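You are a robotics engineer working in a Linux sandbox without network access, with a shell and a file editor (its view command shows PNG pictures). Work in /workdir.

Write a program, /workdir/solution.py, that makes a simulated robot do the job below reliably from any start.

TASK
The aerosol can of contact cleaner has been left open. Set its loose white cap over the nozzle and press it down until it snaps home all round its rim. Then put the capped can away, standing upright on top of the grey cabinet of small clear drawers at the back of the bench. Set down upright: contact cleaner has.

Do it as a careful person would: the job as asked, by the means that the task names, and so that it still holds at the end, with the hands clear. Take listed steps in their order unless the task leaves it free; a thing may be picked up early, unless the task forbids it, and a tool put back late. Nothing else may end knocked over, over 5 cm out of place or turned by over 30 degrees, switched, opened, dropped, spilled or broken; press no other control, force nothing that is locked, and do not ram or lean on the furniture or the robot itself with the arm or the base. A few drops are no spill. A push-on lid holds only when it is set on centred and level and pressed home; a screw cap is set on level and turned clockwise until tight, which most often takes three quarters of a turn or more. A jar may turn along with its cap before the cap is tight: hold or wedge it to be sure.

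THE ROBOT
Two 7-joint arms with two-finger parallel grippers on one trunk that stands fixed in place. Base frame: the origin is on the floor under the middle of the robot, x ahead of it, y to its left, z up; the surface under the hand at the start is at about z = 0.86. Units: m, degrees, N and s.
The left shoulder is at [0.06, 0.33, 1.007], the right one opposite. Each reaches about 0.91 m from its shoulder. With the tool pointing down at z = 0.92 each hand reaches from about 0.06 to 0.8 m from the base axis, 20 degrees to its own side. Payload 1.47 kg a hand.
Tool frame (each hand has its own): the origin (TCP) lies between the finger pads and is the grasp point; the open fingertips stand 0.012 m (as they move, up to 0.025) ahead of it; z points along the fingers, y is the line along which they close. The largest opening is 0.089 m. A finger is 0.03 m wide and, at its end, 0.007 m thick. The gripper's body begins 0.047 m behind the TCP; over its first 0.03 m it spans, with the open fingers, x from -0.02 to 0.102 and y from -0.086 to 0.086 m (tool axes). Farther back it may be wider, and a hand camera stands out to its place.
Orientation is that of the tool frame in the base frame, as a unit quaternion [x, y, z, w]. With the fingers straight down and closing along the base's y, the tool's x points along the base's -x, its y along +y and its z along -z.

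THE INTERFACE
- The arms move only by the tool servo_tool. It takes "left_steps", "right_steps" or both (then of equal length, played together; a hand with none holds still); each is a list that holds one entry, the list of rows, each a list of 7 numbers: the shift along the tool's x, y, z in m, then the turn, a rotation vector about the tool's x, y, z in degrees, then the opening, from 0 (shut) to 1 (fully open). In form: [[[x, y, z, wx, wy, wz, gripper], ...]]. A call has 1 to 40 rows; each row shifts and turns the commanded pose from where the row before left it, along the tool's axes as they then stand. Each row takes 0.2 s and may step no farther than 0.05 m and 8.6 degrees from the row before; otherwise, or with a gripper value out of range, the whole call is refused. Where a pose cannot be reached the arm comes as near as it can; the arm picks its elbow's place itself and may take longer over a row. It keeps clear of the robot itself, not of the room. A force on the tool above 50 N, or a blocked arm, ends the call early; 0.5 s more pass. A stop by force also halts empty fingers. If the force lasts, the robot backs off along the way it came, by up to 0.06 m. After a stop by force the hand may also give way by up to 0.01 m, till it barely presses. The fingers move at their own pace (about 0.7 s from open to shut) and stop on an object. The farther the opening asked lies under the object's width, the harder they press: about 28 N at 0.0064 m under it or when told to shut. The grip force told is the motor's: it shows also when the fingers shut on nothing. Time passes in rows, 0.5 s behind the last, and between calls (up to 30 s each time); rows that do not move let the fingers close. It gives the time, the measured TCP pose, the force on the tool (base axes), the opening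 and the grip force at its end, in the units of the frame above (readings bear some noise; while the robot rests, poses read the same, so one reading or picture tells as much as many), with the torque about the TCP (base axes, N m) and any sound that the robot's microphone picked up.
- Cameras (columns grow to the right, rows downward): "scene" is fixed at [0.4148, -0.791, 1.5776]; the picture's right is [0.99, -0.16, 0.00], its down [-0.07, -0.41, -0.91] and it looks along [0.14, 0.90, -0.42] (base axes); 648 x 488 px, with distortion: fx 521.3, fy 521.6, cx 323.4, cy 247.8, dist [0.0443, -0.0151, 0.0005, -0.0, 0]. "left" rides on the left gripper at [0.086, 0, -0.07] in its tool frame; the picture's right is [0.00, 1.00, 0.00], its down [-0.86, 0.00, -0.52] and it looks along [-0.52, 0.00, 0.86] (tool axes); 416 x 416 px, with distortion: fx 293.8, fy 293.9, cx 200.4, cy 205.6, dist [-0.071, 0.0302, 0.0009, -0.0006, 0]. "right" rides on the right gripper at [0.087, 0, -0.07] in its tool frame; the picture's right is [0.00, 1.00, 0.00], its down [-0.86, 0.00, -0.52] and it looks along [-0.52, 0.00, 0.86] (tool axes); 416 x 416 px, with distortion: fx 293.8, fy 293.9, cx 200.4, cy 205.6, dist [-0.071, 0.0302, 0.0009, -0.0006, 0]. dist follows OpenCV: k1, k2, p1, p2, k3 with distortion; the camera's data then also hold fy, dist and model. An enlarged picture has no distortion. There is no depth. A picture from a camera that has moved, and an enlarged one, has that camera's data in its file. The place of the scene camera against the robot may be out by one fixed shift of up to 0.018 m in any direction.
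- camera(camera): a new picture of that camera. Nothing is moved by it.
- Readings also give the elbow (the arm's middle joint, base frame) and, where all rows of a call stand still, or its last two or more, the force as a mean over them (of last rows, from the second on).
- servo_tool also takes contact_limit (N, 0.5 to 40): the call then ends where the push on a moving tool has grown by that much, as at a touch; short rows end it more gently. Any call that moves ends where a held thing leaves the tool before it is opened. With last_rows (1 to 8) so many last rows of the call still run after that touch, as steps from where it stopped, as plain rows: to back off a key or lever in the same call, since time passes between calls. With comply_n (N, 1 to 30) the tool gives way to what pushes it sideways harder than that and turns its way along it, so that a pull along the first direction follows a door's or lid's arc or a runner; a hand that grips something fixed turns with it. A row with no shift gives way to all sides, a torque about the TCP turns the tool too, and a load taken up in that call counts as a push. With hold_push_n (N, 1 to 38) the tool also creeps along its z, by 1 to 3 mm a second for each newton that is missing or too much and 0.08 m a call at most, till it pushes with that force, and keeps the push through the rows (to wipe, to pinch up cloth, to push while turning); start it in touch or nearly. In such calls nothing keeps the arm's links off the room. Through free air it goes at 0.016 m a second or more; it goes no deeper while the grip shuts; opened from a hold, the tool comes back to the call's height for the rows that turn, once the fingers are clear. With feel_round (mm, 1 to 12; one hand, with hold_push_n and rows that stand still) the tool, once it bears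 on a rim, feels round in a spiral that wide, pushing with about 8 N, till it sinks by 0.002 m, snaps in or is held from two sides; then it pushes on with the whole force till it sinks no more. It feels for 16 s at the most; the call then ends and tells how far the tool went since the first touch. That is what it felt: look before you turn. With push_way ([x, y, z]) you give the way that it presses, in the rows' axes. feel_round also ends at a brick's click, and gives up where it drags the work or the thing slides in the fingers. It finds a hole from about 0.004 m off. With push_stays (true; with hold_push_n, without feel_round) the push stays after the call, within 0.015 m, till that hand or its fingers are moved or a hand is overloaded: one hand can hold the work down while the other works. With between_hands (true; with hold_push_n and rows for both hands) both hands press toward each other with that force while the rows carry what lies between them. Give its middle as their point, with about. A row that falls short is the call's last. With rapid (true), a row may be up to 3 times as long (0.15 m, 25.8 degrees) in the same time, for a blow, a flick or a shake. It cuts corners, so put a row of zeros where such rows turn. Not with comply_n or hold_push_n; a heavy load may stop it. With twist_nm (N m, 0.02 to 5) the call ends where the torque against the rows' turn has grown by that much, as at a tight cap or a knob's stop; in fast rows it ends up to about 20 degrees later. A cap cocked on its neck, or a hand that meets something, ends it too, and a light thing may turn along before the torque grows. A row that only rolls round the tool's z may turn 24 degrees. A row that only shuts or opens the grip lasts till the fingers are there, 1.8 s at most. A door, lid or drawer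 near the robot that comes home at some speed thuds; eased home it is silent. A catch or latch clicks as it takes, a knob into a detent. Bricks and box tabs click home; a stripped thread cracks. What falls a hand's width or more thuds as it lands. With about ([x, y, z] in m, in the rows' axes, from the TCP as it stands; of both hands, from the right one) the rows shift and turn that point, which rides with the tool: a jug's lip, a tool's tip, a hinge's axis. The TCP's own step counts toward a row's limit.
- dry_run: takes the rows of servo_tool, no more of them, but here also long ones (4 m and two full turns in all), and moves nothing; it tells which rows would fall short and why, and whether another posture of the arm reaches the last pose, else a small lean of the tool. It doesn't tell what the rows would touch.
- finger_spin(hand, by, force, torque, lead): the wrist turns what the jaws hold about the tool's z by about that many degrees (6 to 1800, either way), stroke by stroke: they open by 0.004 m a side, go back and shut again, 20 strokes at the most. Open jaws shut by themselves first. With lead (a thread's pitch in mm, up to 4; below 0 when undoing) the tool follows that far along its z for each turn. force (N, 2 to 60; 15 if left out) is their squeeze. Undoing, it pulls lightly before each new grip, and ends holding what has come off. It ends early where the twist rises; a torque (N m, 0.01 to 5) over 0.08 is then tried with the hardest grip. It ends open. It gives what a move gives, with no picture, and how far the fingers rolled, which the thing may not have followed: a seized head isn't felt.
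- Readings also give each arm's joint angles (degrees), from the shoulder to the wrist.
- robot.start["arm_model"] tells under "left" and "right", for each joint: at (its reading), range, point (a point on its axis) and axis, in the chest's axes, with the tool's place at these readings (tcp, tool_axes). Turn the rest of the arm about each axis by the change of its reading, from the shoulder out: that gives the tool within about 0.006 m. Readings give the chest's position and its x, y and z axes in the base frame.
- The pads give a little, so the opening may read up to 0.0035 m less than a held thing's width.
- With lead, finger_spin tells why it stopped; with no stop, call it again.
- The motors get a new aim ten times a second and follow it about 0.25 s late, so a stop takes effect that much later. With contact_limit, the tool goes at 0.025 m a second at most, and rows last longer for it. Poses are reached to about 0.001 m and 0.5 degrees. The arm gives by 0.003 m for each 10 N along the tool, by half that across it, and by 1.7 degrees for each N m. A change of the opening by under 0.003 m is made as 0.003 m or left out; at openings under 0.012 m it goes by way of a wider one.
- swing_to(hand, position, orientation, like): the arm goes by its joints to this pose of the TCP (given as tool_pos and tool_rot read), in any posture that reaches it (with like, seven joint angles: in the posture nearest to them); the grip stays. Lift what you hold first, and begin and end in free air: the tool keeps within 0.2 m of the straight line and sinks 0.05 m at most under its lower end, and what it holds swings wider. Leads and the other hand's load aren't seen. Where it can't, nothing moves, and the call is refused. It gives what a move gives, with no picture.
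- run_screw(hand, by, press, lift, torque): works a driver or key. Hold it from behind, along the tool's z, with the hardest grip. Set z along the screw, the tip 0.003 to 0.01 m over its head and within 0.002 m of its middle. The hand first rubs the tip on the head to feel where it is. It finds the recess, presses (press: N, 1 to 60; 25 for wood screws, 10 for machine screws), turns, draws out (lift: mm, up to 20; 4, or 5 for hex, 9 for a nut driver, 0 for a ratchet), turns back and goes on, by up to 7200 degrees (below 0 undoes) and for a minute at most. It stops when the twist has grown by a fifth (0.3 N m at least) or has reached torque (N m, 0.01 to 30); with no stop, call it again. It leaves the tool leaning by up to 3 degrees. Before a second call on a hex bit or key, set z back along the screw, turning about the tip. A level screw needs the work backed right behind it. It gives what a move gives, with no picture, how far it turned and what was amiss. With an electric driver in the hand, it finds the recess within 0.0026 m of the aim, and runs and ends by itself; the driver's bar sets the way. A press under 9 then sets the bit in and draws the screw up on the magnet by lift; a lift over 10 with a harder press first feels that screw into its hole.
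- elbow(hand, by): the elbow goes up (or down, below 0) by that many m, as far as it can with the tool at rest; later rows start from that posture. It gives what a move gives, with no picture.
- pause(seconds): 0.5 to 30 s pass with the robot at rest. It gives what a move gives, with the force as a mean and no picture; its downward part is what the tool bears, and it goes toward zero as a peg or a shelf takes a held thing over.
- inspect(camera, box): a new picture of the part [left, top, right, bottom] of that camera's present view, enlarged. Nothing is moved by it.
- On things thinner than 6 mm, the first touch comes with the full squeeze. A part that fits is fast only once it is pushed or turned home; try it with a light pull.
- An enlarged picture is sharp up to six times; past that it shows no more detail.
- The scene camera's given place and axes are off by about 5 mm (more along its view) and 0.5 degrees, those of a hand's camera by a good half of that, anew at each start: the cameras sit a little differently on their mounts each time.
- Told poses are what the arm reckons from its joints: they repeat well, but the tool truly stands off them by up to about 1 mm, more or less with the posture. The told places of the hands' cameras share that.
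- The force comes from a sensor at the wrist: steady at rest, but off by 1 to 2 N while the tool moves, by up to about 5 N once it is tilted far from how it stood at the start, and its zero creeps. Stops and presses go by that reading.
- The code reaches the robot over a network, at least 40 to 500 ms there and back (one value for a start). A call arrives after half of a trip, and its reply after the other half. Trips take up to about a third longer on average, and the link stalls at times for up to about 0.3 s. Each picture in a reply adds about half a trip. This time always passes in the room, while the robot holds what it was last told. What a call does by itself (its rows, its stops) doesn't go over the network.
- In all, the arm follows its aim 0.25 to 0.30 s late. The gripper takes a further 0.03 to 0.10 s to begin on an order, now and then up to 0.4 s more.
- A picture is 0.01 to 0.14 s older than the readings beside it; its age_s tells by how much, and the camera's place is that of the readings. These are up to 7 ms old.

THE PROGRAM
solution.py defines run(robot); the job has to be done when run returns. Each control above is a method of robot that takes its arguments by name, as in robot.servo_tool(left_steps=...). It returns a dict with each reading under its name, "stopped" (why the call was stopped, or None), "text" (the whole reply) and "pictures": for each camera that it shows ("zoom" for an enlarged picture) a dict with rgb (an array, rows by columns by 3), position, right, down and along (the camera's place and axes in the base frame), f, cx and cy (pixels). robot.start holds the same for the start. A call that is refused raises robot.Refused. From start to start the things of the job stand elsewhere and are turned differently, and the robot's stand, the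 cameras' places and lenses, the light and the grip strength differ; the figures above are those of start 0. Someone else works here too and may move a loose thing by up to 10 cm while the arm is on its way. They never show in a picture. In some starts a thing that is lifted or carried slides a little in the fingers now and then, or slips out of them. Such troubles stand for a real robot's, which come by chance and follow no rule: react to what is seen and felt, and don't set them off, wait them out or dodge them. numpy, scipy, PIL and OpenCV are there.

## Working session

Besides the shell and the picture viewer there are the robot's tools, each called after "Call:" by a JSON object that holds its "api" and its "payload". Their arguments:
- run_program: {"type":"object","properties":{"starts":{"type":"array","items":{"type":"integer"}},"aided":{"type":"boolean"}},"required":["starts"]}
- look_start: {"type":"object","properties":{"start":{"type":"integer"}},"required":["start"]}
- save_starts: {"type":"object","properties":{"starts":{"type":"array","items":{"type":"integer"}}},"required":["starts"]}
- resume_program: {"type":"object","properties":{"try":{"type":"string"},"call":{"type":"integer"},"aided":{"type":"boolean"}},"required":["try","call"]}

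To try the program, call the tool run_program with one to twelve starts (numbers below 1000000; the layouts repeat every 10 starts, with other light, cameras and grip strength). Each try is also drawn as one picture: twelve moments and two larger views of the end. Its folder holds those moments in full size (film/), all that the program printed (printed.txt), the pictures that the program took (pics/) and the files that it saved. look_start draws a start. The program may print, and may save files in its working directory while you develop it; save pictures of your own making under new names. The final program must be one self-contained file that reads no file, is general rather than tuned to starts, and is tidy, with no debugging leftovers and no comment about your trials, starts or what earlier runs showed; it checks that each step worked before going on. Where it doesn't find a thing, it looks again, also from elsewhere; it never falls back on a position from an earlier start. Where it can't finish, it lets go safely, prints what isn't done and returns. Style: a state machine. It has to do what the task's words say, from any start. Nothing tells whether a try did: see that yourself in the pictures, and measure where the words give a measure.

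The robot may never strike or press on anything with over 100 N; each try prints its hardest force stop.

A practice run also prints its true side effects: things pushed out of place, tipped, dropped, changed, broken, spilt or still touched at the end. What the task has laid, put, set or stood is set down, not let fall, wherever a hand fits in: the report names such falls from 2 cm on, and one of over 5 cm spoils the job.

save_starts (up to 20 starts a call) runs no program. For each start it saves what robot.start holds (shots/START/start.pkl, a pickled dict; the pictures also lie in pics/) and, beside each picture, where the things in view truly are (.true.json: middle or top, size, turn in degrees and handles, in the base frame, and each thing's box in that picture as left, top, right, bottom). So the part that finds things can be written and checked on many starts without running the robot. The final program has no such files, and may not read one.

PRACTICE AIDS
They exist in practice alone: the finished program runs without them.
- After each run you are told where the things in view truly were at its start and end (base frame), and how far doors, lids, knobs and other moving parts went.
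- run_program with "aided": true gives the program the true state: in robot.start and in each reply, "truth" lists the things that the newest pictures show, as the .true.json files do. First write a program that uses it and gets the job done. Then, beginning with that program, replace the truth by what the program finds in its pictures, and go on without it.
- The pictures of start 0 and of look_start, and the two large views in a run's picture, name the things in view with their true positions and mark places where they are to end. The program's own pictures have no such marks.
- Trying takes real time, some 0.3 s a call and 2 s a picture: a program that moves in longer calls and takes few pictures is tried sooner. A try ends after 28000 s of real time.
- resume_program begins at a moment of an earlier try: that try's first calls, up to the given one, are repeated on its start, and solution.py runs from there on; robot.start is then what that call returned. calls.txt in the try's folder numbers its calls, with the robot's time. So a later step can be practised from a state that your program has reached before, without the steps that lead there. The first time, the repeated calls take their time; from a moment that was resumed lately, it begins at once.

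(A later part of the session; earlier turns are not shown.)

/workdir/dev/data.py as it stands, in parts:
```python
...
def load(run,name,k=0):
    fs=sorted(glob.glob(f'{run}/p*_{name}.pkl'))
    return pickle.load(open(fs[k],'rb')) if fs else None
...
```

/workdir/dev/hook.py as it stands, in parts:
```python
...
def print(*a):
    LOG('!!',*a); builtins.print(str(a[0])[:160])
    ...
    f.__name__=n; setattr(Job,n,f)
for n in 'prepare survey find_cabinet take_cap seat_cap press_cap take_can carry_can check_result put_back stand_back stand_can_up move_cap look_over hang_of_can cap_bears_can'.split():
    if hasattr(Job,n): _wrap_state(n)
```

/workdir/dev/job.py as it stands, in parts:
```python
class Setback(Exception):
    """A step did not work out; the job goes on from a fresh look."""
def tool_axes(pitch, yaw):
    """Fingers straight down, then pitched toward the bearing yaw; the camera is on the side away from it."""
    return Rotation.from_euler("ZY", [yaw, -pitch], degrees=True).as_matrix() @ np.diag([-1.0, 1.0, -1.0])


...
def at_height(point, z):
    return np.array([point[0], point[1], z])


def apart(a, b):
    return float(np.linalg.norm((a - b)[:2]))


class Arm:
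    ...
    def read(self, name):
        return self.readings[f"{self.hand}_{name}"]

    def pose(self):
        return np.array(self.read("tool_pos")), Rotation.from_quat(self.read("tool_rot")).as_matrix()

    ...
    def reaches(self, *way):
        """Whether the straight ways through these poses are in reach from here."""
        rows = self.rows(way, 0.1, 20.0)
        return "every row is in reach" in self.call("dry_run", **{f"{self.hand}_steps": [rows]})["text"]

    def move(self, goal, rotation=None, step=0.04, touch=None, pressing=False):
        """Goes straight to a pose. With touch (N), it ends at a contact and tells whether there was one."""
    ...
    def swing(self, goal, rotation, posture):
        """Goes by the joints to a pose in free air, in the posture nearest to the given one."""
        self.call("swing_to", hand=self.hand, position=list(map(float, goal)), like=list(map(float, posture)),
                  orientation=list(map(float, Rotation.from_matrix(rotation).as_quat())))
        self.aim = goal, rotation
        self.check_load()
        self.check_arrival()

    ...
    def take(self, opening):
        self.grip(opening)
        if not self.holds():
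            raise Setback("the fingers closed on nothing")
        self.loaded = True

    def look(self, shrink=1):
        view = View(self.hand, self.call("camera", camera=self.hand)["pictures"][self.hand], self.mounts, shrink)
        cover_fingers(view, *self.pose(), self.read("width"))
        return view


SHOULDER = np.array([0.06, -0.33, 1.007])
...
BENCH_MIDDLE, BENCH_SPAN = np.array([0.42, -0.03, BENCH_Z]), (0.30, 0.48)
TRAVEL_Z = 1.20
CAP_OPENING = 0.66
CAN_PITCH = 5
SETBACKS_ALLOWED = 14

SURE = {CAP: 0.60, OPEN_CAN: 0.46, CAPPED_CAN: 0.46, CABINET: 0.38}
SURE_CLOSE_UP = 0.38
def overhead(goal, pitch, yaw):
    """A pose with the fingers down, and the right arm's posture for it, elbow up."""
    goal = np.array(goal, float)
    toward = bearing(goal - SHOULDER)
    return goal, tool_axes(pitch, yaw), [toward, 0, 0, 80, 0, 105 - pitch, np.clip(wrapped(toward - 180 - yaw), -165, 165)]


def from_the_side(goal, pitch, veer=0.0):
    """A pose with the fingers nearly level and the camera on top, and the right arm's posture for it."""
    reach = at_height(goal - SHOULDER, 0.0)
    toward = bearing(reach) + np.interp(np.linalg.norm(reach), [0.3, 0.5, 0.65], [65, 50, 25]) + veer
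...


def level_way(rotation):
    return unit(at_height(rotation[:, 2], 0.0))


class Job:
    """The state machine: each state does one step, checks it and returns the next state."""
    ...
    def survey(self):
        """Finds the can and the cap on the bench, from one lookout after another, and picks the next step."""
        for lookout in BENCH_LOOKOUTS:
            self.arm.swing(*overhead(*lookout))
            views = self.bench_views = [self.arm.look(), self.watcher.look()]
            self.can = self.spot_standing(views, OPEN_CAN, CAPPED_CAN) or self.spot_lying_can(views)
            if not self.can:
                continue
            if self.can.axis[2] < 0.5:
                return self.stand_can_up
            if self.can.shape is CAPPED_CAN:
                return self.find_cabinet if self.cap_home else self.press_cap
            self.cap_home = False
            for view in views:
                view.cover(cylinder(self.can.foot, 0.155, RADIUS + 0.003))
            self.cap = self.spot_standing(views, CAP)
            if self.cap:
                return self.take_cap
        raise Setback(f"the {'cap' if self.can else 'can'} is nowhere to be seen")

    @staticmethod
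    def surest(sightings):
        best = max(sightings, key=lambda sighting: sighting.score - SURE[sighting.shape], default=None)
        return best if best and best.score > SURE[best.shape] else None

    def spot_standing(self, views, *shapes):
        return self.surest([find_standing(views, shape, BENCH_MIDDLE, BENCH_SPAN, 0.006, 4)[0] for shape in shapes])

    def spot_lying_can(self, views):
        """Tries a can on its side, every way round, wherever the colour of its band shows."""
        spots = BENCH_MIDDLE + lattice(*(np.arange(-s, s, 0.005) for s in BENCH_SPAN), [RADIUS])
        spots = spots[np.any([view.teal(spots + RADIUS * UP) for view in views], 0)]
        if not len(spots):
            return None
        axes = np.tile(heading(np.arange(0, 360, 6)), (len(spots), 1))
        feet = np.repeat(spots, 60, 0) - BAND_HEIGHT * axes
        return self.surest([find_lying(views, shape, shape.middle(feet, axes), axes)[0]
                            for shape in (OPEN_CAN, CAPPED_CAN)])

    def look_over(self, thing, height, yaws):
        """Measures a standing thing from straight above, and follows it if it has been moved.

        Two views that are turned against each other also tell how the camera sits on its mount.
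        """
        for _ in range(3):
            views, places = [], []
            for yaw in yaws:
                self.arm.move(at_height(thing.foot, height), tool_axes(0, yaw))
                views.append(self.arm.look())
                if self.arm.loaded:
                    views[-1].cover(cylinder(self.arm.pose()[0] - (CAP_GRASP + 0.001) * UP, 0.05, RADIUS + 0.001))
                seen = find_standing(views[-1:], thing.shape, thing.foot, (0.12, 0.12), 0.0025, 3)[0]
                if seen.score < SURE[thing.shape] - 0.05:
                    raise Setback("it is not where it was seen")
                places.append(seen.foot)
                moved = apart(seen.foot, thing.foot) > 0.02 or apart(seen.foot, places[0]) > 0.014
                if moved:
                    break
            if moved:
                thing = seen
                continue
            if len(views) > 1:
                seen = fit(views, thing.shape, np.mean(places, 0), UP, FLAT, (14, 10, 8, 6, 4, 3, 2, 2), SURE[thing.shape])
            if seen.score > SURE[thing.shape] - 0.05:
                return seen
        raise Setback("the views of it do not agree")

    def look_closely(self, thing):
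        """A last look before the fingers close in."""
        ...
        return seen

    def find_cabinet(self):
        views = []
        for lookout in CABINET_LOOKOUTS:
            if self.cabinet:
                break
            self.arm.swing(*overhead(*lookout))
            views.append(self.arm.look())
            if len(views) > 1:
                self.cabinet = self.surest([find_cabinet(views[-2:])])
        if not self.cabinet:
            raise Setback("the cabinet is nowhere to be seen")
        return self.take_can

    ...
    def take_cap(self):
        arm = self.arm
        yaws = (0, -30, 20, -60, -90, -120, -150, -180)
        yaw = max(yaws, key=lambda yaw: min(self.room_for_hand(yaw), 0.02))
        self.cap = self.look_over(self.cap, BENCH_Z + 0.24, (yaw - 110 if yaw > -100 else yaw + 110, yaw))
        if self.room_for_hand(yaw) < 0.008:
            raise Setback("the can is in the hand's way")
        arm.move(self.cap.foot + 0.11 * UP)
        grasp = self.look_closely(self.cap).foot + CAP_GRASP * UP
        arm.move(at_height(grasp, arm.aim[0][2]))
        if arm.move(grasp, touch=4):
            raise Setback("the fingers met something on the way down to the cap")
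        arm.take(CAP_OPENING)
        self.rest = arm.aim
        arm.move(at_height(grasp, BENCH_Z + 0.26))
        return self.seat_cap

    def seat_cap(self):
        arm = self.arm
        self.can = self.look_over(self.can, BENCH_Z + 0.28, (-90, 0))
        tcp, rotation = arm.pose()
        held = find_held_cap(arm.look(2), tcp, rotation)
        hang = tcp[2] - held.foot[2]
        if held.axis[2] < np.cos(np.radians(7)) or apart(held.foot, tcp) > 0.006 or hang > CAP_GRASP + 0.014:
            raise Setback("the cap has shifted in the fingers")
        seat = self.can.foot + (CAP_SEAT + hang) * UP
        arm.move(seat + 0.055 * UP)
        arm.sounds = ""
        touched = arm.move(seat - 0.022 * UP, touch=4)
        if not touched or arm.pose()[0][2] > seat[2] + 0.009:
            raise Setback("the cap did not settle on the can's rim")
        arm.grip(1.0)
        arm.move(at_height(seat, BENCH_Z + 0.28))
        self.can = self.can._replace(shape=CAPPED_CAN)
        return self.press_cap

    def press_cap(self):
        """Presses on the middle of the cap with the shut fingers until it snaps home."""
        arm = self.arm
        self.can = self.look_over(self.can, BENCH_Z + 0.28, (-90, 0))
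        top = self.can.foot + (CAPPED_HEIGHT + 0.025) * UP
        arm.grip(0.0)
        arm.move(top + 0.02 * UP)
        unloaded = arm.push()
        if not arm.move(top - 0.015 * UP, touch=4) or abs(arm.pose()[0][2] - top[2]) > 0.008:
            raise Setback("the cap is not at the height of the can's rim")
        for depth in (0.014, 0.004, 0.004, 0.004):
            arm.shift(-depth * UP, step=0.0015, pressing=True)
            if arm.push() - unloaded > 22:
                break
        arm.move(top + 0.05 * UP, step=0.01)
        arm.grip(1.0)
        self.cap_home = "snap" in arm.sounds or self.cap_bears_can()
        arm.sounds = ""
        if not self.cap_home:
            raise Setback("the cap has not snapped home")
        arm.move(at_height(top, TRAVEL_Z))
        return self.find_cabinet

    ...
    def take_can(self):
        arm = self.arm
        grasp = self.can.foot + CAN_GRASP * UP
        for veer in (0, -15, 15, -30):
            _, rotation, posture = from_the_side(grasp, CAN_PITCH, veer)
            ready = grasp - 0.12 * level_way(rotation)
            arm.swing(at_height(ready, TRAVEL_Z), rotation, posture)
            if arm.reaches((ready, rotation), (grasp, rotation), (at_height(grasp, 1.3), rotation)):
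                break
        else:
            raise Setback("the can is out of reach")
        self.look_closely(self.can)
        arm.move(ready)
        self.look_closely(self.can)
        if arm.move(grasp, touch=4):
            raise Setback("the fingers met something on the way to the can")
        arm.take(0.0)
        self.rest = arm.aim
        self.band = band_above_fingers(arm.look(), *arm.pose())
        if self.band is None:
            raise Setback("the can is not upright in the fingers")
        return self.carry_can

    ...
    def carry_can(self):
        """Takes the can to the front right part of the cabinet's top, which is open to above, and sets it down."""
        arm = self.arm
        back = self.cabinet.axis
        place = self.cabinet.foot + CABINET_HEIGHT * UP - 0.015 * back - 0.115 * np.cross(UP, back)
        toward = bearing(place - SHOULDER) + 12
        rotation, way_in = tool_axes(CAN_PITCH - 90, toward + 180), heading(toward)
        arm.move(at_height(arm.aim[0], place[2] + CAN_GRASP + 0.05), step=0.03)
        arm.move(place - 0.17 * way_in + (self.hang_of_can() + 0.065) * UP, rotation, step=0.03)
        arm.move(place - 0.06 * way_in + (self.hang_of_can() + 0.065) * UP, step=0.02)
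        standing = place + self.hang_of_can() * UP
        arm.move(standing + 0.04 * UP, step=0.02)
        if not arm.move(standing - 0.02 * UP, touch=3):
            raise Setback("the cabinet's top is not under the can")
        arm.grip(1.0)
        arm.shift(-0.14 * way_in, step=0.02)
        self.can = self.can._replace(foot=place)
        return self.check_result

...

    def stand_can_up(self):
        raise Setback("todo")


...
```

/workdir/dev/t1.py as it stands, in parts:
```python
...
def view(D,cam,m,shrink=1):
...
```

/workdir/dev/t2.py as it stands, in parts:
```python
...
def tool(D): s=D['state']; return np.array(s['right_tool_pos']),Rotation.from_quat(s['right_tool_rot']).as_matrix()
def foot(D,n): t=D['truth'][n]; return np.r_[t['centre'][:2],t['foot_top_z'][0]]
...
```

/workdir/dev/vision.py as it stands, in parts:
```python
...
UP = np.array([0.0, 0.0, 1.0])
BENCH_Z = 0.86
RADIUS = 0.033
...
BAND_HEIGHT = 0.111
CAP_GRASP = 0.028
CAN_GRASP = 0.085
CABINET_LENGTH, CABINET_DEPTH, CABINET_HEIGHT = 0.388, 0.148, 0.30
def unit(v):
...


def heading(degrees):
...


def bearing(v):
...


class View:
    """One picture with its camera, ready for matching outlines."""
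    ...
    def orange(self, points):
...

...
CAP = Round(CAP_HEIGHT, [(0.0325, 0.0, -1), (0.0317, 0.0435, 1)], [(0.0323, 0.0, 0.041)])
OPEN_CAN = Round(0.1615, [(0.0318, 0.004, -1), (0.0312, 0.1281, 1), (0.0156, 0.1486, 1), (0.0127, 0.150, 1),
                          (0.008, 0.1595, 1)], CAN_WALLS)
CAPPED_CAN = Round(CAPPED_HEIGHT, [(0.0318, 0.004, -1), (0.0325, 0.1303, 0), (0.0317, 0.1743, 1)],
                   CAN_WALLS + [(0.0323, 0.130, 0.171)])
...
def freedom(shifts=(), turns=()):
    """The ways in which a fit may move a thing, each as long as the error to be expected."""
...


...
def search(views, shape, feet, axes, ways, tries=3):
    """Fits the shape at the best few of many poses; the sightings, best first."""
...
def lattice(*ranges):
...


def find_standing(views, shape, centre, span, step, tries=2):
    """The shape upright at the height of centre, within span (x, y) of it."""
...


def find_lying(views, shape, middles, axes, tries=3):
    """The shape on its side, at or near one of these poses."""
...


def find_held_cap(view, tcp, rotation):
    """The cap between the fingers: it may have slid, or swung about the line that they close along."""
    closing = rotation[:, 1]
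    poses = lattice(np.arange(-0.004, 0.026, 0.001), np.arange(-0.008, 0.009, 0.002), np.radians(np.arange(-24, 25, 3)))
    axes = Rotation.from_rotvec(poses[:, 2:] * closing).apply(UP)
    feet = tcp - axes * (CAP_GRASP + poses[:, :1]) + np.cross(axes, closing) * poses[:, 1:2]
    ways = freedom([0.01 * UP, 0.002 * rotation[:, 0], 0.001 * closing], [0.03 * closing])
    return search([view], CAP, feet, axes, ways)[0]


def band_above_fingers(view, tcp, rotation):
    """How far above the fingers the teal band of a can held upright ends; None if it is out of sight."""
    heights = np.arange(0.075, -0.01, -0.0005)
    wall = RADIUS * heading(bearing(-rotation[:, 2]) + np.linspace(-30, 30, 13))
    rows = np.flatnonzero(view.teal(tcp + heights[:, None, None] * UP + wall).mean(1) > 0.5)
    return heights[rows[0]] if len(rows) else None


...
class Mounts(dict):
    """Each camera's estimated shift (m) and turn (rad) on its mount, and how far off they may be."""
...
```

View /workdir/view/a.png

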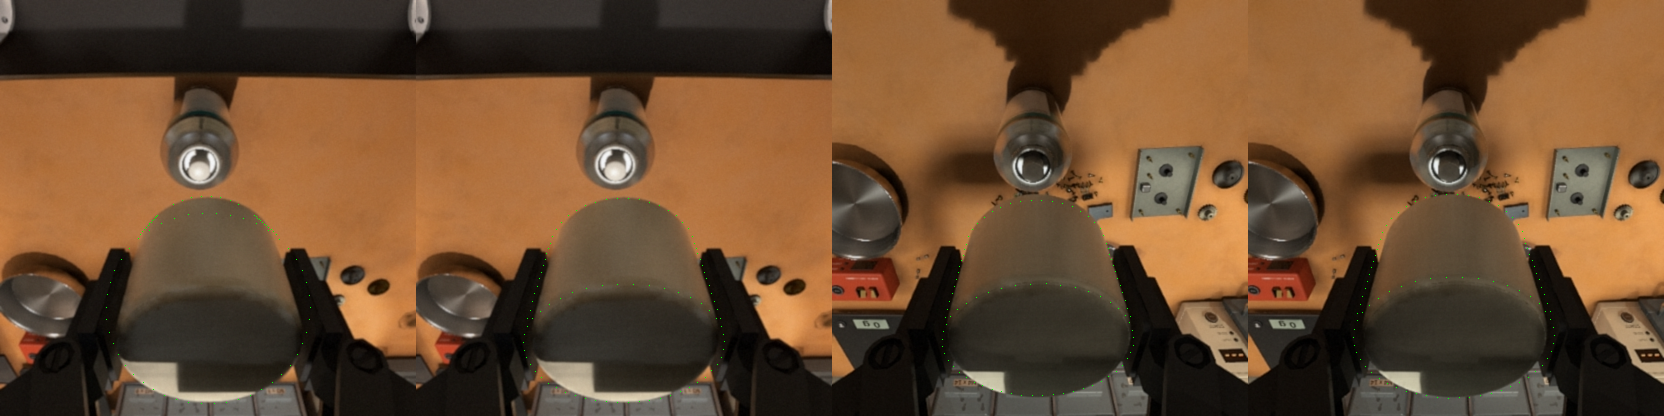

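```bash
cd /workdir/dev; python - <<'E'
s=open('vision.py').read()
a=s.index('def find_held_cap'); b=s.index('def band_above')
s=s[:a]+'''def hang_of_cap(view, tcp):
    """How far the rim of the cap in the fingers is under them."""
    feet = tcp + lattice([-0.002, 0.0, 0.002], [0.0], -CAP_GRASP - np.arange(-0.004, 0.026, 0.001))
    ways = freedom(np.diag([0.001, 0.001, 0.01]))
    return tcp[2] - search([view], CAP, feet, np.tile(UP, (len(feet), 1)), ways, 1)[0].foot[2]


'''+s[b:]
open('vision.py','w').write(s)
s=open('job.py').read()
a=s.index('        tcp, rotation = arm.pose()\n        held'); b=s.index('        seat = self.can.foot')
s=s[:a]+'''        hang = hang_of_cap(arm.look(2), arm.pose()[0])
        if hang > CAP_GRASP + 0.014:
            raise Setback("the cap has slid too far in the fingers")
'''+s[b:]
open('job.py','w').write(s)
E
cat > t6.py <<'E'
from t2 import *
BA=pickle.load(open('ba.pkl','rb'))[1]
for r in BA:
    m=Mounts(); m['right']=BA[r][:6]+np.random.randn(6)*0.0007; m.spread['right']=m.spread['right']*0.3; o=r[-2:]
    for n in('canA','canB','caplift','canC'):
        D=load(r,n); p,R=tool(D); o+=f" {hang_of_cap(view(D,'right',m,2),p)*1000:.1f}"
    print(o,round((p[2]-foot(D,'lid')[2])*1000))
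E
python t6.py; cat vision.py job.py hook.py > ../solution.py; sed -n '/== seat/,$p' ../runs/011_start30/log.txt | cut -c1-150 | tail -n +11
```

```text
30 29.3 28.7 28.4 29.5 29
31 30.0 29.7 28.8 30.3 29
32 29.7 30.8 30.3 31.6 30
33 30.7 29.8 29.4 29.2 29
34 31.4 31.1 29.8 31.7 30
35 30.6 29.4 28.9 29.3 29
36 28.8 31.0 29.6 30.6 29
38 29.2 28.2 26.9 28.3 29
39 28.2 28.8 28.1 29.9 29
40 31.1 30.9 30.0 30.0 29
41 30.6 30.8 29.3 30.1 30
 42s servo r [0.3739 0.0238 1.0759] F=[-0.3, -0.5, 0.2] w=0.0621 g=11.5 q=[  48   -1    0  100    0   81 -132] 
 46s servo r [0.3736 0.0242 1.019 ] F=[-0.3, -0.1, 0.7] w=0.066 g=28.2 q=[  48   -1    1  110    0   71 -131] STOP
 48s servo r [0.3736 0.0242 1.0191] F=[0.1, -0.5, 0.2] w=0.0887 g=0.1 q=[  48   -1    1  110    0   71 -131] 
 50s servo r [0.3737 0.0234 1.1396] F=[-0.2, 0.0, 0.4] w=0.0887 g=0.1 q=[  47    0    2   88    0   91 -131] 
== press_cap
 53s servo r [0.3738 0.0237 1.1401] F=[-0.2, -0.3, 0.1] w=0.0887 g=0.0 q=[ 46   1   3  87   0  92 -42] 
 pic9 ('lid', [0.374, 0.024, 1.014], 0) ('con', [0.374, 0.024, 0.941], 0)
  see capped 1 [0.374  0.0239 0.86  ] [0. 0. 1.] [0.73, 0.29, 0.25] 0.2s
 57s servo r [0.3733 0.0238 1.1399] F=[-0.1, -0.5, -0.1] w=0.0887 g=0.1 q=[  44    1    5   88    0   92 -132] 
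 pic10 ('lid', [0.374, 0.024, 1.014], 0) ('con', [0.374, 0.024, 0.941], 0)
  see capped 1 [0.3738 0.0241 0.86  ] [0. 0. 1.] [0.6, 0.22, 0.12] 0.2s
  over [0.3739 0.0239 0.86  ] 0.67
 60s servo r [0.3738 0.0236 1.1399] F=[-0.3, -0.3, 0.2] w=0.0 g=19.3 q=[  44    1    5   88    0   92 -132] 
 61s servo r [0.3738 0.0236 1.0802] F=[-0.6, -0.6, 0.2] w=0.0 g=19.6 q=[  43   -1    5  100    0   82 -132] 
 63s servo r [0.3737 0.0239 1.061 ] F=[-0.3, -0.2, 0.8] w=0.0 g=22.5 q=[  43   -1    5  103    0   78 -132] STOP
 66s servo r [0.3747 0.0243 1.0595] F=[-3.4, -3.2, 19.3] w=0.0 g=21.9 q=[  43   -2    5  104    0   77 -132]  heard: snap
 68s servo r [0.3745 0.0244 1.0595] F=[-3.2, -4.3, 23.9] w=0.0 g=22.2 q=[  43   -2    5  104    0   77 -132] 
 70s servo r [0.3741 0.0231 1.1097] F=[-0.2, -0.3, 0.1] w=0.0 g=19.9 q=[  43   -1    6   94    0   86 -132] 
 72s servo r [0.3742 0.023  1.1101] F=[0.0, -0.4, -0.2] w=0.0887 g=0.0 q=[  43   -1    6   94    0   86 -132] 
 73s servo r [0.3737 0.0237 1.1991] F=[-0.3, -0.2, -0.3] w=0.0887 g=0.0 q=[  42    5    6   72    0  103 -131] 
== find_cabinet
 75s swing r [ 0.4502 -0.0196  1.3092] F=[-0.1, -0.4, 0.4] w=0.0887 g=0.1 q=[  43   -5    8   77  -26   85 -133] 
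 pic11 ('lid', [0.374, 0.024, 1.013], 0) ('con', [0.374, 0.024, 0.941], 0)
 77s swing r [ 0.4204 -0.1597  1.3196] F=[0.4, -0.5, 0.1] w=0.0887 g=0.0 q=[  50  -32   -9  101  -24   77 -150] 
 pic12 ('lid', [0.374, 0.024, 1.013], 0) ('con', [0.374, 0.024, 0.941], 0)
  see cab 2 [0.8602 0.0478 0.8571] [ 1. -0.  0.] [0.62, 0.44, 0.4] 1.4s
== take_can
 82s swing r [ 0.396  -0.0947  1.2003] F=[-0.4, 0.1, 0.0] w=0.0887 g=0.1 q=[ -13  -17    8  128   82  103 -113] 
 dry every row is in reach
 pic13 ('lid', [0.374, 0.024, 1.013], 0) ('con', [0.374, 0.024, 0.941], 0)
  see capped 1 [0.3752 0.0252 0.86  ] [0. 0. 1.] [0.75, 0.69, 0.31] 0.1s
 85s servo r [ 0.3938 -0.0913  0.9464] F=[-3.6, 2.5, 8.4] w=0.0887 g=0.0 q=[ -10    9   10  140   77   90 -150] 
 pic14 ('lid', [0.374, 0.024, 1.013], 0) ('con', [0.374, 0.024, 0.941], 0)
  see capped 1 [0.3746 0.0255 0.86  ] [0. 0. 1.] [0.55, 0.28, 0.22] 0.1s
 92s servo r [0.3736 0.0247 0.9438] F=[-0.5, -0.1, 0.1] w=0.0887 g=0.1 q=[   0   10   20  140   94   78 -150] 
 94s servo r [0.3739 0.0244 0.9437] F=[0.2, 0.1, -0.2] w=0.0653 g=27.9 q=[   0   10   20  140   94   78 -150] 
 pic15 ('lid', [0.374, 0.024, 1.013], 0) ('con', [0.374, 0.024, 0.941], 0)
== carry_can
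 98s servo r [0.3738 0.0241 1.2901] F=[0.1, -0.2, -1.3] w=0.0653 g=28.1 q=[ -2 -21  17 119  91  88 -98] 
 pic16 ('lid', [0.374, 0.024, 1.359], 0) ('con', [0.374, 0.024, 1.287], 0)
  hang_of_can 0.0845
 102s servo r [ 0.698  -0.1531  1.3055] F=[-0.2, 0.1, -1.5] w=0.0653 g=28.0 q=[ -8   1  26  96  95  13 -97] 
 pic17 ('lid', [0.699, -0.154, 1.375], 0) ('con', [0.699, -0.154, 1.303], 0)
  hang_of_can 0.0845
 104s servo r [ 0.7933 -0.0969  1.3048] F=[-0.2, 0.2, -1.6] w=0.0653 g=27.6 q=[  5  25  22  71  67   5 -76] 
 pic18 ('lid', [0.794, -0.098, 1.375], 0) ('con', [0.794, -0.098, 1.303], 0)
  hang_of_can 0.0835
 107s servo r [ 0.845  -0.0668  1.2783] F=[0.3, -0.8, -1.5] w=0.0653 g=27.6 q=[ 14  40  13  53  55   7 -64] 
 110s servo r [ 0.8444 -0.0667  1.2431] F=[0.4, -0.7, 0.5] w=0.0653 g=27.9 q=[  8  40  25  58  62   2 -78] STOP
 112s servo r [ 0.8444 -0.0667  1.2431] F=[0.2, -0.5, 0.6] w=0.0887 g=0.2 q=[  8  40  25  58  62   2 -78] 
 114s servo r [ 0.7241 -0.1376  1.2425] F=[-0.1, -0.5, 0.5] w=0.0887 g=0.2 q=[ -32   12   56   92  115    7 -126] 
== check_result
 116s servo r [ 0.6388 -0.1888  1.3275] F=[0.4, -0.5, 0.6] w=0.0887 g=0.0 q=[-44 -19  46 108 100  32 -89] 
 pic19 ('lid', [0.845, -0.068, 1.313], 0) ('con', [0.845, -0.068, 1.241], 0)
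  see capped 1 [ 0.8495 -0.0643  1.1571] [0. 0. 1.] [0.56, 0.5] 0.1s
```

```bash
cd /workdir/dev; python - <<'E'
from t2 import *
for r in RUNS:
    o=r[-2:]
    for n in('sideB','sideC'):
        D=load(r,n)
        if D: s=D['state']; o+=f" {n} {np.array(s['right_tool_pos'])} F={s['right_ft_force']} T={s['right_wrist_torque']}"
    print(o)
D=pickle.load(open('../runs/011_start30/p14_take-can.pkl','rb')); s=D['state']; F=np.array(s['right_ft_force']); T=np.array(s['right_wrist_torque']); p,R=tool(D)
r0=np.cross(F,T)/(F@F); print(F,T)
for t in(-0.1,-0.05,0,0.05): q=r0+t*unit(F); print(p+q,R.T@q)
E
ls ../runs/011_start30/film
```

```text
30 sideB [ 0.394 -0.092  0.947] F=[-3.3, 2.8, 8.7] T=[-0.59, -0.12, -0.17] sideC [0.374 0.025 0.944] F=[-0.1, 0.0, 0.5] T=[-0.08, -0.01, -0.01]
31 sideB [ 0.307 -0.028  0.945] F=[-2.1, -2.9, -2.3] T=[0.35, 0.13, -0.44] sideC [0.248 0.077 0.944] F=[-2.1, -2.6, -2.3] T=[0.34, 0.12, -0.4]
32 sideB [ 0.285 -0.049  0.944] F=[-0.1, 0.1, -0.4] T=[0.05, 0.03, 0.0] sideC [0.218 0.051 0.944] F=[0.1, 0.3, -0.7] T=[0.09, 0.06, 0.04]
33 sideB [ 0.413 -0.059  0.945] F=[-0.5, 1.0, 5.2] T=[-0.43, -0.14, -0.09] sideC [0.394 0.059 0.944] F=[0.6, -0.3, -0.1] T=[0.06, -0.03, -0.04]
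34 sideB [ 0.268 -0.11   0.945] F=[1.4, 1.4, -0.6] T=[0.04, 0.1, 0.27] sideC [ 0.192 -0.015  0.944] F=[1.6, 1.3, -0.8] T=[0.07, 0.11, 0.29]
35 sideB [ 0.399 -0.075  0.946] F=[-5.0, 1.8, 6.9] T=[-0.53, -0.12, -0.53] sideC [0.379 0.042 0.944] F=[-2.1, -0.2, -1.0] T=[0.15, 0.01, -0.32]
36 sideB [ 0.3   -0.111  0.945] F=[2.7, 0.5, -0.3] T=[0.03, 0.04, 0.38] sideC [ 0.237 -0.007  0.944] F=[2.7, 0.8, -0.3] T=[0.04, 0.06, 0.4]
37
38 sideB [ 0.327 -0.028  0.945] F=[-0.2, -0.1, 0.0] T=[-0.01, -0.01, -0.06] sideC [0.277 0.081 0.944] F=[-0.1, -0.6, -0.1] T=[0.03, 0.0, -0.08]
39 sideB [ 0.382 -0.057  0.945] F=[0.0, -3.1, -2.4] T=[0.4, 0.15, -0.06] sideC [0.353 0.06  0.944] F=[-0.2, -3.2, -2.0] T=[0.35, 0.13, -0.09]
40 sideB [ 0.394 -0.092  0.946] F=[-3.2, 2.6, 8.3] T=[-0.55, -0.11, -0.28] sideC [0.374 0.024 0.944] F=[-0.1, 0.1, -0.3] T=[0.04, 0.01, -0.12]
41 sideB [ 0.307 -0.028  0.944] F=[-0.4, -0.2, 0.1] T=[-0.03, 0.01, -0.06] sideC [0.249 0.078 0.944] F=[-0.4, -0.3, 0.3] T=[-0.05, -0.01, -0.06]
[-3.6  2.5  8.4] [-0.59 -0.11 -0.22]
[ 0.436 -0.182  0.879] [-0.077  0.025 -0.09 ]
[ 0.417 -0.169  0.923] [-0.031  0.009 -0.078]
[ 0.398 -0.155  0.967] [ 0.015 -0.008 -0.065]
[ 0.379 -0.142  1.012] [ 0.061 -0.024 -0.053]
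00_0s.png
01_14s.png
02_21s.png
03_35s.png
04_46s.png
05_53s.png
06_66s.png
07_72s.png
08_82s.png
09_98s.png
10_104s.png
11_117s.png
```

```bash
cd /workdir/dev; python - <<'E'
s=open('vision.py').read()
s=s.replace("CAN_GRASP = 0.085","CAN_GRASP = 0.095")
open('vision.py','w').write(s)
s=open('job.py').read()
s=s.replace("return self.find_cabinet if self.cap_home else self.press_cap","return self.press_cap if not self.cap_home else self.take_can if self.cabinet else self.find_cabinet")
s=s.replace('''            self.cap = self.spot_standing(views, CAP)
            if self.cap:
                return self.take_cap
''','''            self.cap = self.spot_cap(views)
            if self.cap:
                return self.take_cap if self.cap.axis[2] > 0.5 else self.turn_cap
''')
s=s.replace('''            if self.can.axis[2] < 0.5:
                return self.stand_can_up''','''            if self.can.axis[2] < 0.5:
                self.cap_home = False
                return self.stand_can_up''')
a=s.index('    def spot_lying_can'); b=s.index('    def look_over')
s=s[:a]+'''    @staticmethod
    def lying_poses(views, colour, turn):
        """Points on the axis of a thing on its side, where its top shows this colour, with every bearing."""
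        spots = BENCH_MIDDLE + lattice(*(np.arange(-s, s, 0.005) for s in BENCH_SPAN), [RADIUS])
        spots = spots[np.any([colour(view, spots + RADIUS * UP) for view in views], 0)]
        axes = heading(np.arange(0, 360, turn))
        return np.repeat(spots, len(axes), 0), np.tile(axes, (len(spots), 1))

    def spot_lying_can(self, views):
        bands, axes = self.lying_poses(views, View.teal, 6)
        feet = bands - BAND_HEIGHT * axes
        return self.surest([find_lying(views, shape, shape.middle(feet, axes), axes)[0]
                            for shape in (OPEN_CAN, CAPPED_CAN) if len(feet)])

    def spot_cap(self, views):
        sightings = find_standing(views, CAP, BENCH_MIDDLE, BENCH_SPAN, 0.006, 4)
        if sightings[0].score < SURE[CAP] + 0.12:
            middles, axes = self.lying_poses(views, View.pale, 24)
            sightings += find_lying(views, CAP, middles, axes, 6) if len(axes) else []
        return self.surest(sightings)

    def clearance(self, start, end):
        """How far a line on the bench is from the nearest spot that the last survey did not show as bare."""
        spots = at_height(start, BENCH_Z) + lattice(*[np.arange(-0.3, 0.3, 0.01)] * 2, [0.0])
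        taken = spots[~np.any([view.orange(spots) for view in self.bench_views], 0)]
        line = np.linspace(start, end, 8)
        return np.linalg.norm(taken[:, None, :2] - line[:, :2], axis=2).min(initial=0.3)

    def free_spot(self, height, pitch):
        """A side pose for standing a thing on the bench, with the most room for it and for the hand."""
        def room(pose):
            spot, back = pose[0], -level_way(pose[1])
            gap = self.clearance(spot, spot + 0.1 * back)
            if self.can.axis[2] > 0.5:
                gap = min(gap, *(apart(spot + d * back, self.can.foot) - 0.06 for d in np.arange(0, 0.4, 0.04)))
            return gap
        spots = lattice(np.arange(0.22, 0.35, 0.03), np.arange(-0.13, 0.16, 0.03), [BENCH_Z + height])
        return max((from_the_side(spot, pitch) for spot in spots), key=room)

'''+s[b:]
s=s.replace('''            raise Setback("the cabinet is nowhere to be seen")
        return self.take_can''','''            raise Setback("the cabinet is nowhere to be seen")
        return self.survey''')
a=s.index('        for veer in (0, -15'); b=s.index('        if arm.move(grasp, touch=4):\n            raise Setback("the fingers met something on the way to the can")')
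s=s[:a]+'''
        def room(pose):
            back = -level_way(pose[1])
            return min(self.clearance(grasp + 0.09 * back, grasp + 0.2 * back), 0.04)

        poses = [from_the_side(grasp, CAN_PITCH, veer) for veer in (0, -12, -24, 12, -36, 24)]
        for _, rotation, posture in sorted(poses, key=room, reverse=True):
            ready = grasp - 0.12 * level_way(rotation) + 0.04 * UP
            arm.swing(at_height(ready, TRAVEL_Z), rotation, posture)
            if arm.reaches((ready, rotation), (grasp, rotation), (at_height(grasp, 1.3), rotation)):
                break
        else:
            raise Setback("the can is out of reach")
        self.look_closely(self.can)
        arm.move(ready)
        grasp = self.look_closely(self.can).foot + CAN_GRASP * UP
'''+s[b:]
s=s.replace("toward = bearing(place - SHOULDER) + 12","toward = bearing(place - SHOULDER) + 20")
s=s.replace("        arm.move(at_height(top, TRAVEL_Z))\n        return self.find_cabinet","        arm.move(at_height(top, TRAVEL_Z))\n        return self.survey if self.cabinet else self.find_cabinet")
a=s.index('    def stand_can_up'); b=s.index('FLAT = ')
s=s[:a]+'''    def take_lying(self, thing, along, pitch):
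        """Grips a thing on its side from above, along from its foot, with the camera toward its top."""
        arm = self.arm
        for _ in range(3):
            grasp, yaw = thing.foot + along * thing.axis + 0.002 * UP, bearing(-thing.axis)
            over, rotation, posture = overhead(at_height(grasp, BENCH_Z + 0.26), 0, yaw)
            arm.swing(over, rotation, posture)
            views = [arm.look()]
            arm.move(over - 0.05 * UP + 0.03 * rotation[:, 1])
            views.append(arm.look())
            middle = thing.shape.middle(thing.foot, thing.axis)
            poses = lattice(*[np.arange(-0.03, 0.031, 0.003)] * 2, [0.0], bearing(thing.axis) + np.arange(-16, 17, 4))
            seen = find_lying(views, thing.shape, middle + poses[:, :3], heading(poses[:, 3]))[0]
            if seen.score < SURE_CLOSE_UP:
                raise Setback("it does not lie where it was seen")
            settled = apart(seen.foot, thing.foot) < 0.02
            thing = seen
            if settled:
                break
        grasp, rotation = thing.foot + along * thing.axis + 0.002 * UP, tool_axes(pitch, bearing(-thing.axis))
        arm.move(grasp + 0.13 * UP, rotation)
        if arm.move(grasp, touch=4) and arm.pose()[0][2] > grasp[2] + 0.008:
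            raise Setback("the fingers met something on the way down")

    def set_down_turned(self, pose):
        """Lifts what is held, turns the hand to a side pose, and sets the thing down there."""
        arm = self.arm
        self.rest = arm.aim
        goal, rotation, posture = pose
        arm.move(at_height(arm.aim[0], BENCH_Z + 0.28), step=0.03)
        arm.swing(at_height(goal, BENCH_Z + 0.30), rotation, posture)
        self.rest = goal, rotation
        return self.put_back

    def stand_can_up(self):
        pose = self.free_spot(CAN_GRASP, CAN_PITCH)
        self.take_lying(self.can, CAN_GRASP, CAN_PITCH)
        self.arm.take(0.0)
        return self.set_down_turned(pose)

    def turn_cap(self):
        pose = self.free_spot(CAP_GRASP, CAP_PITCH)
        self.take_lying(self.cap, CAP_GRASP, CAP_PITCH)
        self.arm.take(CAP_OPENING)
        return self.set_down_turned(pose)


'''+s[b:]
s=s.replace("CAN_PITCH = 5\n","CAN_PITCH = 5\nCAP_PITCH = 30\n")
open('job.py','w').write(s)
s=open('hook.py').read()
s=s.replace("stand_can_up move_cap","stand_can_up turn_cap move_cap")
open('hook.py','w').write(s)
E
cat > fault.py <<'E'

# ---------------- staged drops, for practice
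import os, random
def _fault_run(robot):
    rnd=random.Random(int(robot.start['pictures']['scene']['rgb'].astype(int).sum())); kind=rnd.choice(KINDS); done=[]
    builtins.print('FAULT',kind)
    job=Job(robot); arm=job.arm
    def let_go():
        robot.servo_tool(right_steps=[[[0,0,0,0,0,0,1.0]]*3]); robot.servo_tool(right_steps=[[[0,0,0,0,0,0,arm.opening]]*4])
    old_seat,old_carry=job.seat_cap,job.carry_can
    def seat_cap():
        if kind.startswith('cap') and not done:
            done.append(1); p=arm.aim[0]; yaw=rnd.uniform(-200,0)
            if kind=='capnear':
                d=heading(rnd.uniform(-150,-30)); goal=job.can.foot+d*rnd.uniform(0.07,0.10); R=tool_axes(22,bearing(-d))
                arm.swing(*overhead(at_height(goal,1.14),22,bearing(-d))); arm.move(at_height(goal,0.905))
                arm.move(at_height(goal,0.905)); let_go(); arm.opening=1.0
            elif kind=='capside':
                arm.move(at_height(p,1.1),tool_axes(0,yaw)); arm.move(at_height(p,1.0),tool_axes(-60,yaw)); let_go()
            else:
                arm.move(at_height(p+[0,0.05,0],1.1),tool_axes(0,yaw)); arm.move(at_height(p+[0,0.05,0],1.1),tool_axes(rnd.uniform(-20,20),yaw)); let_go()
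        return old_seat()
    def carry_can():
        if kind.startswith('can') and not done:
            done.append(1); arm.move(at_height(arm.aim[0],rnd.uniform(1.15,1.3)),step=0.03); let_go()
        return old_carry()
    seat_cap.__name__='seat_cap'; job.seat_cap=seat_cap; job.carry_can=carry_can
    job.run()
run=_fault_run
E
cat > mk.sh <<'E'
#!/bin/bash
cd /workdir/dev
case $1 in
 final) cat vision.py job.py > ../solution.py;;
 hook) cat vision.py job.py hook.py > ../solution.py;;
 *) (cat vision.py job.py hook.py fault.py; echo "KINDS='$1'.split(',')") > ../solution.py;;
esac
python -c "import ast;ast.parse(open('../solution.py').read())"
E
chmod +x mk.sh; ./mk.sh can
```

```text
(no output)
```

Call:
{"api": "run_program", "payload": {"starts": [30,34,27,32], "aided": true}}

```text
start 30: the program ran to its end; ended at 210 s after 140 calls; force stops 0; side effects: lubricant can tipped; bag was pushed out of place; lubricant can was dropped, not set down; picture: runs/012_start30/film.png
truly, at the start (base frame, m): contact cleaner can middle [0.374, 0.024, 0.941], turned 51.0 degrees; small parts cabinet top top [0.864, 0.055, 1.16], turned -90.0 degrees
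truly, at the end (base frame, m): contact cleaner can middle [0.522, 0.143, 0.9], turned 134.0 degrees; small parts cabinet top top [0.864, 0.055, 1.16], turned -90.0 degrees; sponge middle [0.46, 0.48, 0.876]
truly, parts that move: joint yoke turns from -40 (shut) to 40 (open) degrees: 2.2 at the start, 2.2 to 2.2 on the way, 2.2 at the end; input selector turns from -55 (shut) to 55 (open) degrees: -55 at the start, -55 to -55 on the way, -55 at the end; test key slides from 0 (shut) to 2 (open) mm: -0 at the start, -0 to -0 on the way, -0 at the end
FAULT can
carry_can: the held thing slipped out of the fingers
stand_can_up: swing_to was refused: it found no way there; nothing moved
stand_can_up: swing_to was refused: it found no way there; nothing moved
stand_can_up: swing_to was refused: it found no way there; nothing moved
stand_can_up: swing_to was refused: it found no way there; nothing moved
stand_can_up: swing_to was refused: it found no way there; nothing moved
stand_can_up: swing_to was refused: it found no way there; nothing moved
stand_can_up: swing_to was refused: it found no way there; nothing moved
stand_can_up: swing_to was refused: it found no way there; nothing moved
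stand_can_up: swing_to was refused: it found no way there; nothing moved
stand_can_up: swing_to was refused: it found no way there; nothing moved
stand_can_up: swing_to was refused: it found no way there; nothing moved
stand_can_up: swing_to was refused: it found no way there; nothing moved
stand_can_up: swing_to was refused: it found no way there; nothing moved
stand_can_up: swing_to was refused: it found no way there; nothing moved
Not done: the cap is not pressed home on the can.
Not done: the can does not stand on the cabinet.

start 34: the program ran to its end; ended at 337 s after 251 calls; force stops 0; side effects: lubricant can tipped; lubricant can is still touched; lubricant can/cap is still touched; lubricant can was dropped, not set down; picture: runs/012_start34/film.png
truly, at the start (base frame, m): contact cleaner can middle [0.192, -0.016, 0.941], turned 11.0 degrees; small parts cabinet top top [0.864, 0.005, 1.16], turned -90.0 degrees; sponge middle [0.46, 0.43, 0.876]; drive pulley middle [0.45, 0.235, 0.867], turned -90.0 degrees; brass gear middle [0.48, 0.29, 0.866], turned -90.0 degrees; nylon pinion middle [0.51, 0.225, 0.866], turned -90.0 degrees; stripped tape transport middle [0.465, 0.15, 0.868], turned -87.0 degrees; bath lid middle [0.518, 0.66, 0.992], turned to -0.0 degrees (shut 0.0, open 100.0)
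truly, at the end (base frame, m): contact cleaner can middle [0.057, 0.043, 0.773], turned -173.0 degrees; small parts cabinet top top [0.864, 0.005, 1.16], turned -90.0 degrees; stripped tape transport middle [0.465, 0.15, 0.868], turned -87.0 degrees; catch block middle [0.483, 0.048, 0.864], turned -74.0 degrees; channel bracket middle [0.509, 0.069, 0.864], turned -81.0 degrees; drive pulley middle [0.45, 0.235, 0.867], turned -90.0 degrees; catch block middle [0.514, 0.033, 0.864], turned 70.0 degrees; 5 x 6 mm washer screw middle [0.503, -0.008, 0.865], turned -167.0 degrees; 4.5 x 6 mm washer screw middle [0.497, -0.017, 0.866], turned -127.0 degrees; nylon pinion middle [0.51, 0.225, 0.866], turned -90.0 degrees; universal joint middle [0.506, -0.041, 0.867], turned 86.0 degrees; thin panel nut middle [0.489, -0.048, 0.861], turned -72.0 degrees; thin panel nut middle [0.518, -0.014, 0.861], turned -46.0 degrees; 3 x 10 mm flange screw middle [0.485, -0.073, 0.863], turned 41.0 degrees; joint yoke middle [0.519, -0.047, 0.867], turned to 2.2 degrees (shut -40.0, open 40.0); brass gear middle [0.48, 0.29, 0.866], turned -90.0 degrees
truly, parts that move: bath lid turns from 0 (shut) to 100 (open) degrees: -0 at the start, -0 to -0 on the way, -0 at the end; joint yoke turns from -40 (shut) to 40 (open) degrees: 2.2 at the start, 2.2 to 2.2 on the way, 2.2 at the end; input selector turns from -55 (shut) to 55 (open) degrees: -55 at the start, -55 to -55 on the way, -55 at the end; test key slides from 0 (shut) to 2 (open) mm: -0 at the start, -0 to -0 on the way, -0 at the end; top third small parts cabinet drawer slides from 0 (shut) to 125 (open) mm: 0 at the start, 0 to 0 on the way, 0 at the end; volume knob turns from -135 (shut) to 135 (open) degrees: -135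 at the start, -135 to -135 on the way, -135 at the end; top right small parts cabinet drawer slides from 0 (shut) to 125 (open) mm: 0 at the start, 0 to 0 on the way, 0 at the end
FAULT can
carry_can: the held thing slipped out of the fingers
survey: the can is nowhere to be seen
survey: the can is nowhere to be seen
survey: the can is nowhere to be seen
survey: the can is nowhere to be seen
survey: the can is nowhere to be seen
survey: the can is nowhere to be seen
survey: the can is nowhere to be seen
survey: the can is nowhere to be seen
survey: the can is nowhere to be seen
survey: the can is nowhere to be seen
survey: the can is nowhere to be seen
survey: the can is nowhere to be seen
survey: the can is nowhere to be seen
survey: the can is nowhere to be seen
Not done: the can does not stand on the cabinet.

start 27: the program ran to its end; ended at 452 s after 245 calls; force stops 0; side effects: lubricant can/cap is still touched; picture: runs/012_start27/film.png
truly, at the start (base frame, m): contact cleaner can middle [0.257, 0.133, 0.941], turned 84.0 degrees; small parts cabinet top top [0.864, 0.105, 1.16], turned -90.0 degrees; input valve middle [0.535, -0.38, 0.954], turned -90.0 degrees; driver valve middle [0.535, -0.435, 0.96], turned -90.0 degrees; output valve middle [0.535, -0.49, 0.969], turned -90.0 degrees; input selector middle [0.475, -0.37, 0.891], turned to -55.0 degrees (shut -55.0, open 55.0); volume knob middle [0.475, -0.435, 0.891], turned to -135.0 degrees (shut -135.0, open 135.0); flat screwdriver middle [0.425, -0.48, 0.875], turned -87.0 degrees; felt oil applicator middle [0.23, -0.51, 0.886], turned -90.0 degrees; screw dish middle [0.485, -0.17, 0.881], turned -90.0 degrees; tin of oiled felt middle [0.33, -0.555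, 0.866], turned -90.0 degrees; lid middle [0.29, -0.07, 0.883], turned -90.0 degrees; valve amplifier middle [0.579, -0.48, 0.924], turned -90.0 degrees; red terminal thumb nut middle [0.52, -0.605, 0.935], turned -90.0 degrees; dummy load middle [0.542, -0.59, 0.928], turned -90.0 degrees
truly, at the end (base frame, m): contact cleaner can middle [0.257, 0.133, 0.941], turned 85.0 degrees; small parts cabinet top top [0.864, 0.105, 1.16], turned -90.0 degrees; catch block middle [0.483, 0.148, 0.864], turned -74.0 degrees; 4.5 x 6 mm washer screw middle [0.497, 0.083, 0.866], turned -127.0 degrees; 5 x 6 mm washer screw middle [0.503, 0.092, 0.865], turned -167.0 degrees; thin panel nut middle [0.489, 0.052, 0.861], turned -72.0 degrees; universal joint middle [0.506, 0.059, 0.867], turned 86.0 degrees; channel bracket middle [0.509, 0.169, 0.864], turned -81.0 degrees; catch block middle [0.514, 0.133, 0.864], turned 70.0 degrees; joint yoke middle [0.519, 0.053, 0.867], turned to 2.2 degrees (shut -40.0, open 40.0); thin panel nut middle [0.518, 0.086, 0.861], turned -46.0 degrees; stripped tape transport middle [0.465, 0.25, 0.868], turned -87.0 degrees; roller bracket middle [0.544, 0.022, 0.865], turned -90.0 degrees; drive pulley middle [0.45, 0.335, 0.867], turned -90.0 degrees; clutch disc middle [0.581, 0.185, 0.863], turned -88.0 degrees; sealed polythene bag middle [0.599, 0.179, 0.869]
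truly, parts that move: input selector turns from -55 (shut) to 55 (open) degrees: -55 at the start, -55 to -55 on the way, -55 at the end; volume knob turns from -135 (shut) to 135 (open) degrees: -135 at the start, -135 to -135 on the way, -135 at the end; joint yoke turns from -40 (shut) to 40 (open) degrees: 2.2 at the start, 2.2 to 2.2 on the way, 2.2 at the end; test key slides from 0 (shut) to 2 (open) mm: -0 at the start, -0 to -0 on the way, -0 at the end; top right small parts cabinet drawer slides from 0 (shut) to 125 (open) mm: 0 at the start, 0 to 0 on the way, 0 at the end
FAULT can
seat_cap: the held thing slipped out of the fingers
turn_cap: the held thing slipped out of the fingers
seat_cap: the cap did not settle on the can's rim
seat_cap: the cap did not settle on the can's rim
seat_cap: the held thing slipped out of the fingers
seat_cap: the cap has slid too far in the fingers
put_back: the held thing slipped out of the fingers
seat_cap: the cap did not settle on the can's rim
seat_cap: the cap did not settle on the can's rim
put_back: the held thing slipped out of the fingers
survey: the cap is nowhere to be seen
survey: the cap is nowhere to be seen
survey: the cap is nowhere to be seen
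survey: the cap is nowhere to be seen
survey: the cap is nowhere to be seen
Not done: the cap is not pressed home on the can.
Not done: the can does not stand on the cabinet.

start 32: the program ran to its end; ended at 348 s after 252 calls; force stops 0; side effects: lubricant can tipped; lubricant can is still touched; lubricant can/cap is still touched; lubricant can was dropped, not set down; picture: runs/012_start32/film.png
truly, at the start (base frame, m): contact cleaner can middle [0.218, 0.051, 0.941], turned -70.0 degrees; small parts cabinet top top [0.864, 0.055, 1.16], turned -90.0 degrees
truly, at the end (base frame, m): contact cleaner can middle [0.071, 0.042, 0.773], turned -78.0 degrees; small parts cabinet top top [0.864, 0.055, 1.16], turned -90.0 degrees; catch block middle [0.483, 0.098, 0.864], turned -74.0 degrees; stripped tape transport middle [0.465, 0.2, 0.868], turned -87.0 degrees; channel bracket middle [0.509, 0.119, 0.864], turned -81.0 degrees; 3.5 x 4 mm flange screw middle [0.498, 0.047, 0.864], turned -90.0 degrees; 4.5 x 6 mm washer screw middle [0.497, 0.033, 0.866], turned -127.0 degrees; 5 x 6 mm washer screw middle [0.503, 0.042, 0.865], turned -167.0 degrees; catch block middle [0.514, 0.082, 0.864], turned 70.0 degrees; thin panel nut middle [0.489, 0.002, 0.861], turned -72.0 degrees; universal joint middle [0.506, 0.009, 0.867], turned 86.0 degrees; thin panel nut middle [0.518, 0.035, 0.861], turned -46.0 degrees; joint yoke middle [0.519, 0.003, 0.867], turned to 2.2 degrees (shut -40.0, open 40.0); drive pulley middle [0.45, 0.285, 0.867], turned -90.0 degrees; roller bracket middle [0.544, -0.028, 0.865], turned -90.0 degrees; nylon pinion middle [0.51, 0.275, 0.866], turned -90.0 degrees
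truly, parts that move: joint yoke turns from -40 (shut) to 40 (open) degrees: 2.2 at the start, 2.2 to 2.2 on the way, 2.2 at the end; input selector turns from -55 (shut) to 55 (open) degrees: -55 at the start, -55 to -55 on the way, -55 at the end; test key slides from 0 (shut) to 2 (open) mm: -0 at the start, -0 to -0 on the way, -0 at the end; top right small parts cabinet drawer slides from 0 (shut) to 125 (open) mm: 0 at the start, 0 to 0 on the way, 0 at the end; top third small parts cabinet drawer slides from 0 (shut) to 125 (open) mm: 0 at the start, 0 to 0 on the way, 0 at the end; volume knob turns from -135 (shut) to 135 (open) degrees: -135 at the start, -135 to -135 on the way, -135 at the end
FAULT can
carry_can: the held thing slipped out of the fingers
survey: the can is nowhere to be seen
survey: the can is nowhere to be seen
survey: the can is nowhere to be seen
survey: the can is nowhere to be seen
survey: the can is nowhere to be seen
survey: the can is nowhere to be seen
survey: the can is nowhere to be seen
survey: the can is nowhere to be seen
survey: the can is nowhere to be seen
survey: the can is nowhere to be seen
survey: the can is nowhere to be seen
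survey: the can is nowhere to be seen
survey: the can is nowhere to be seen
survey: the can is nowhere to be seen
Not done: the can does not stand on the cabinet.
```

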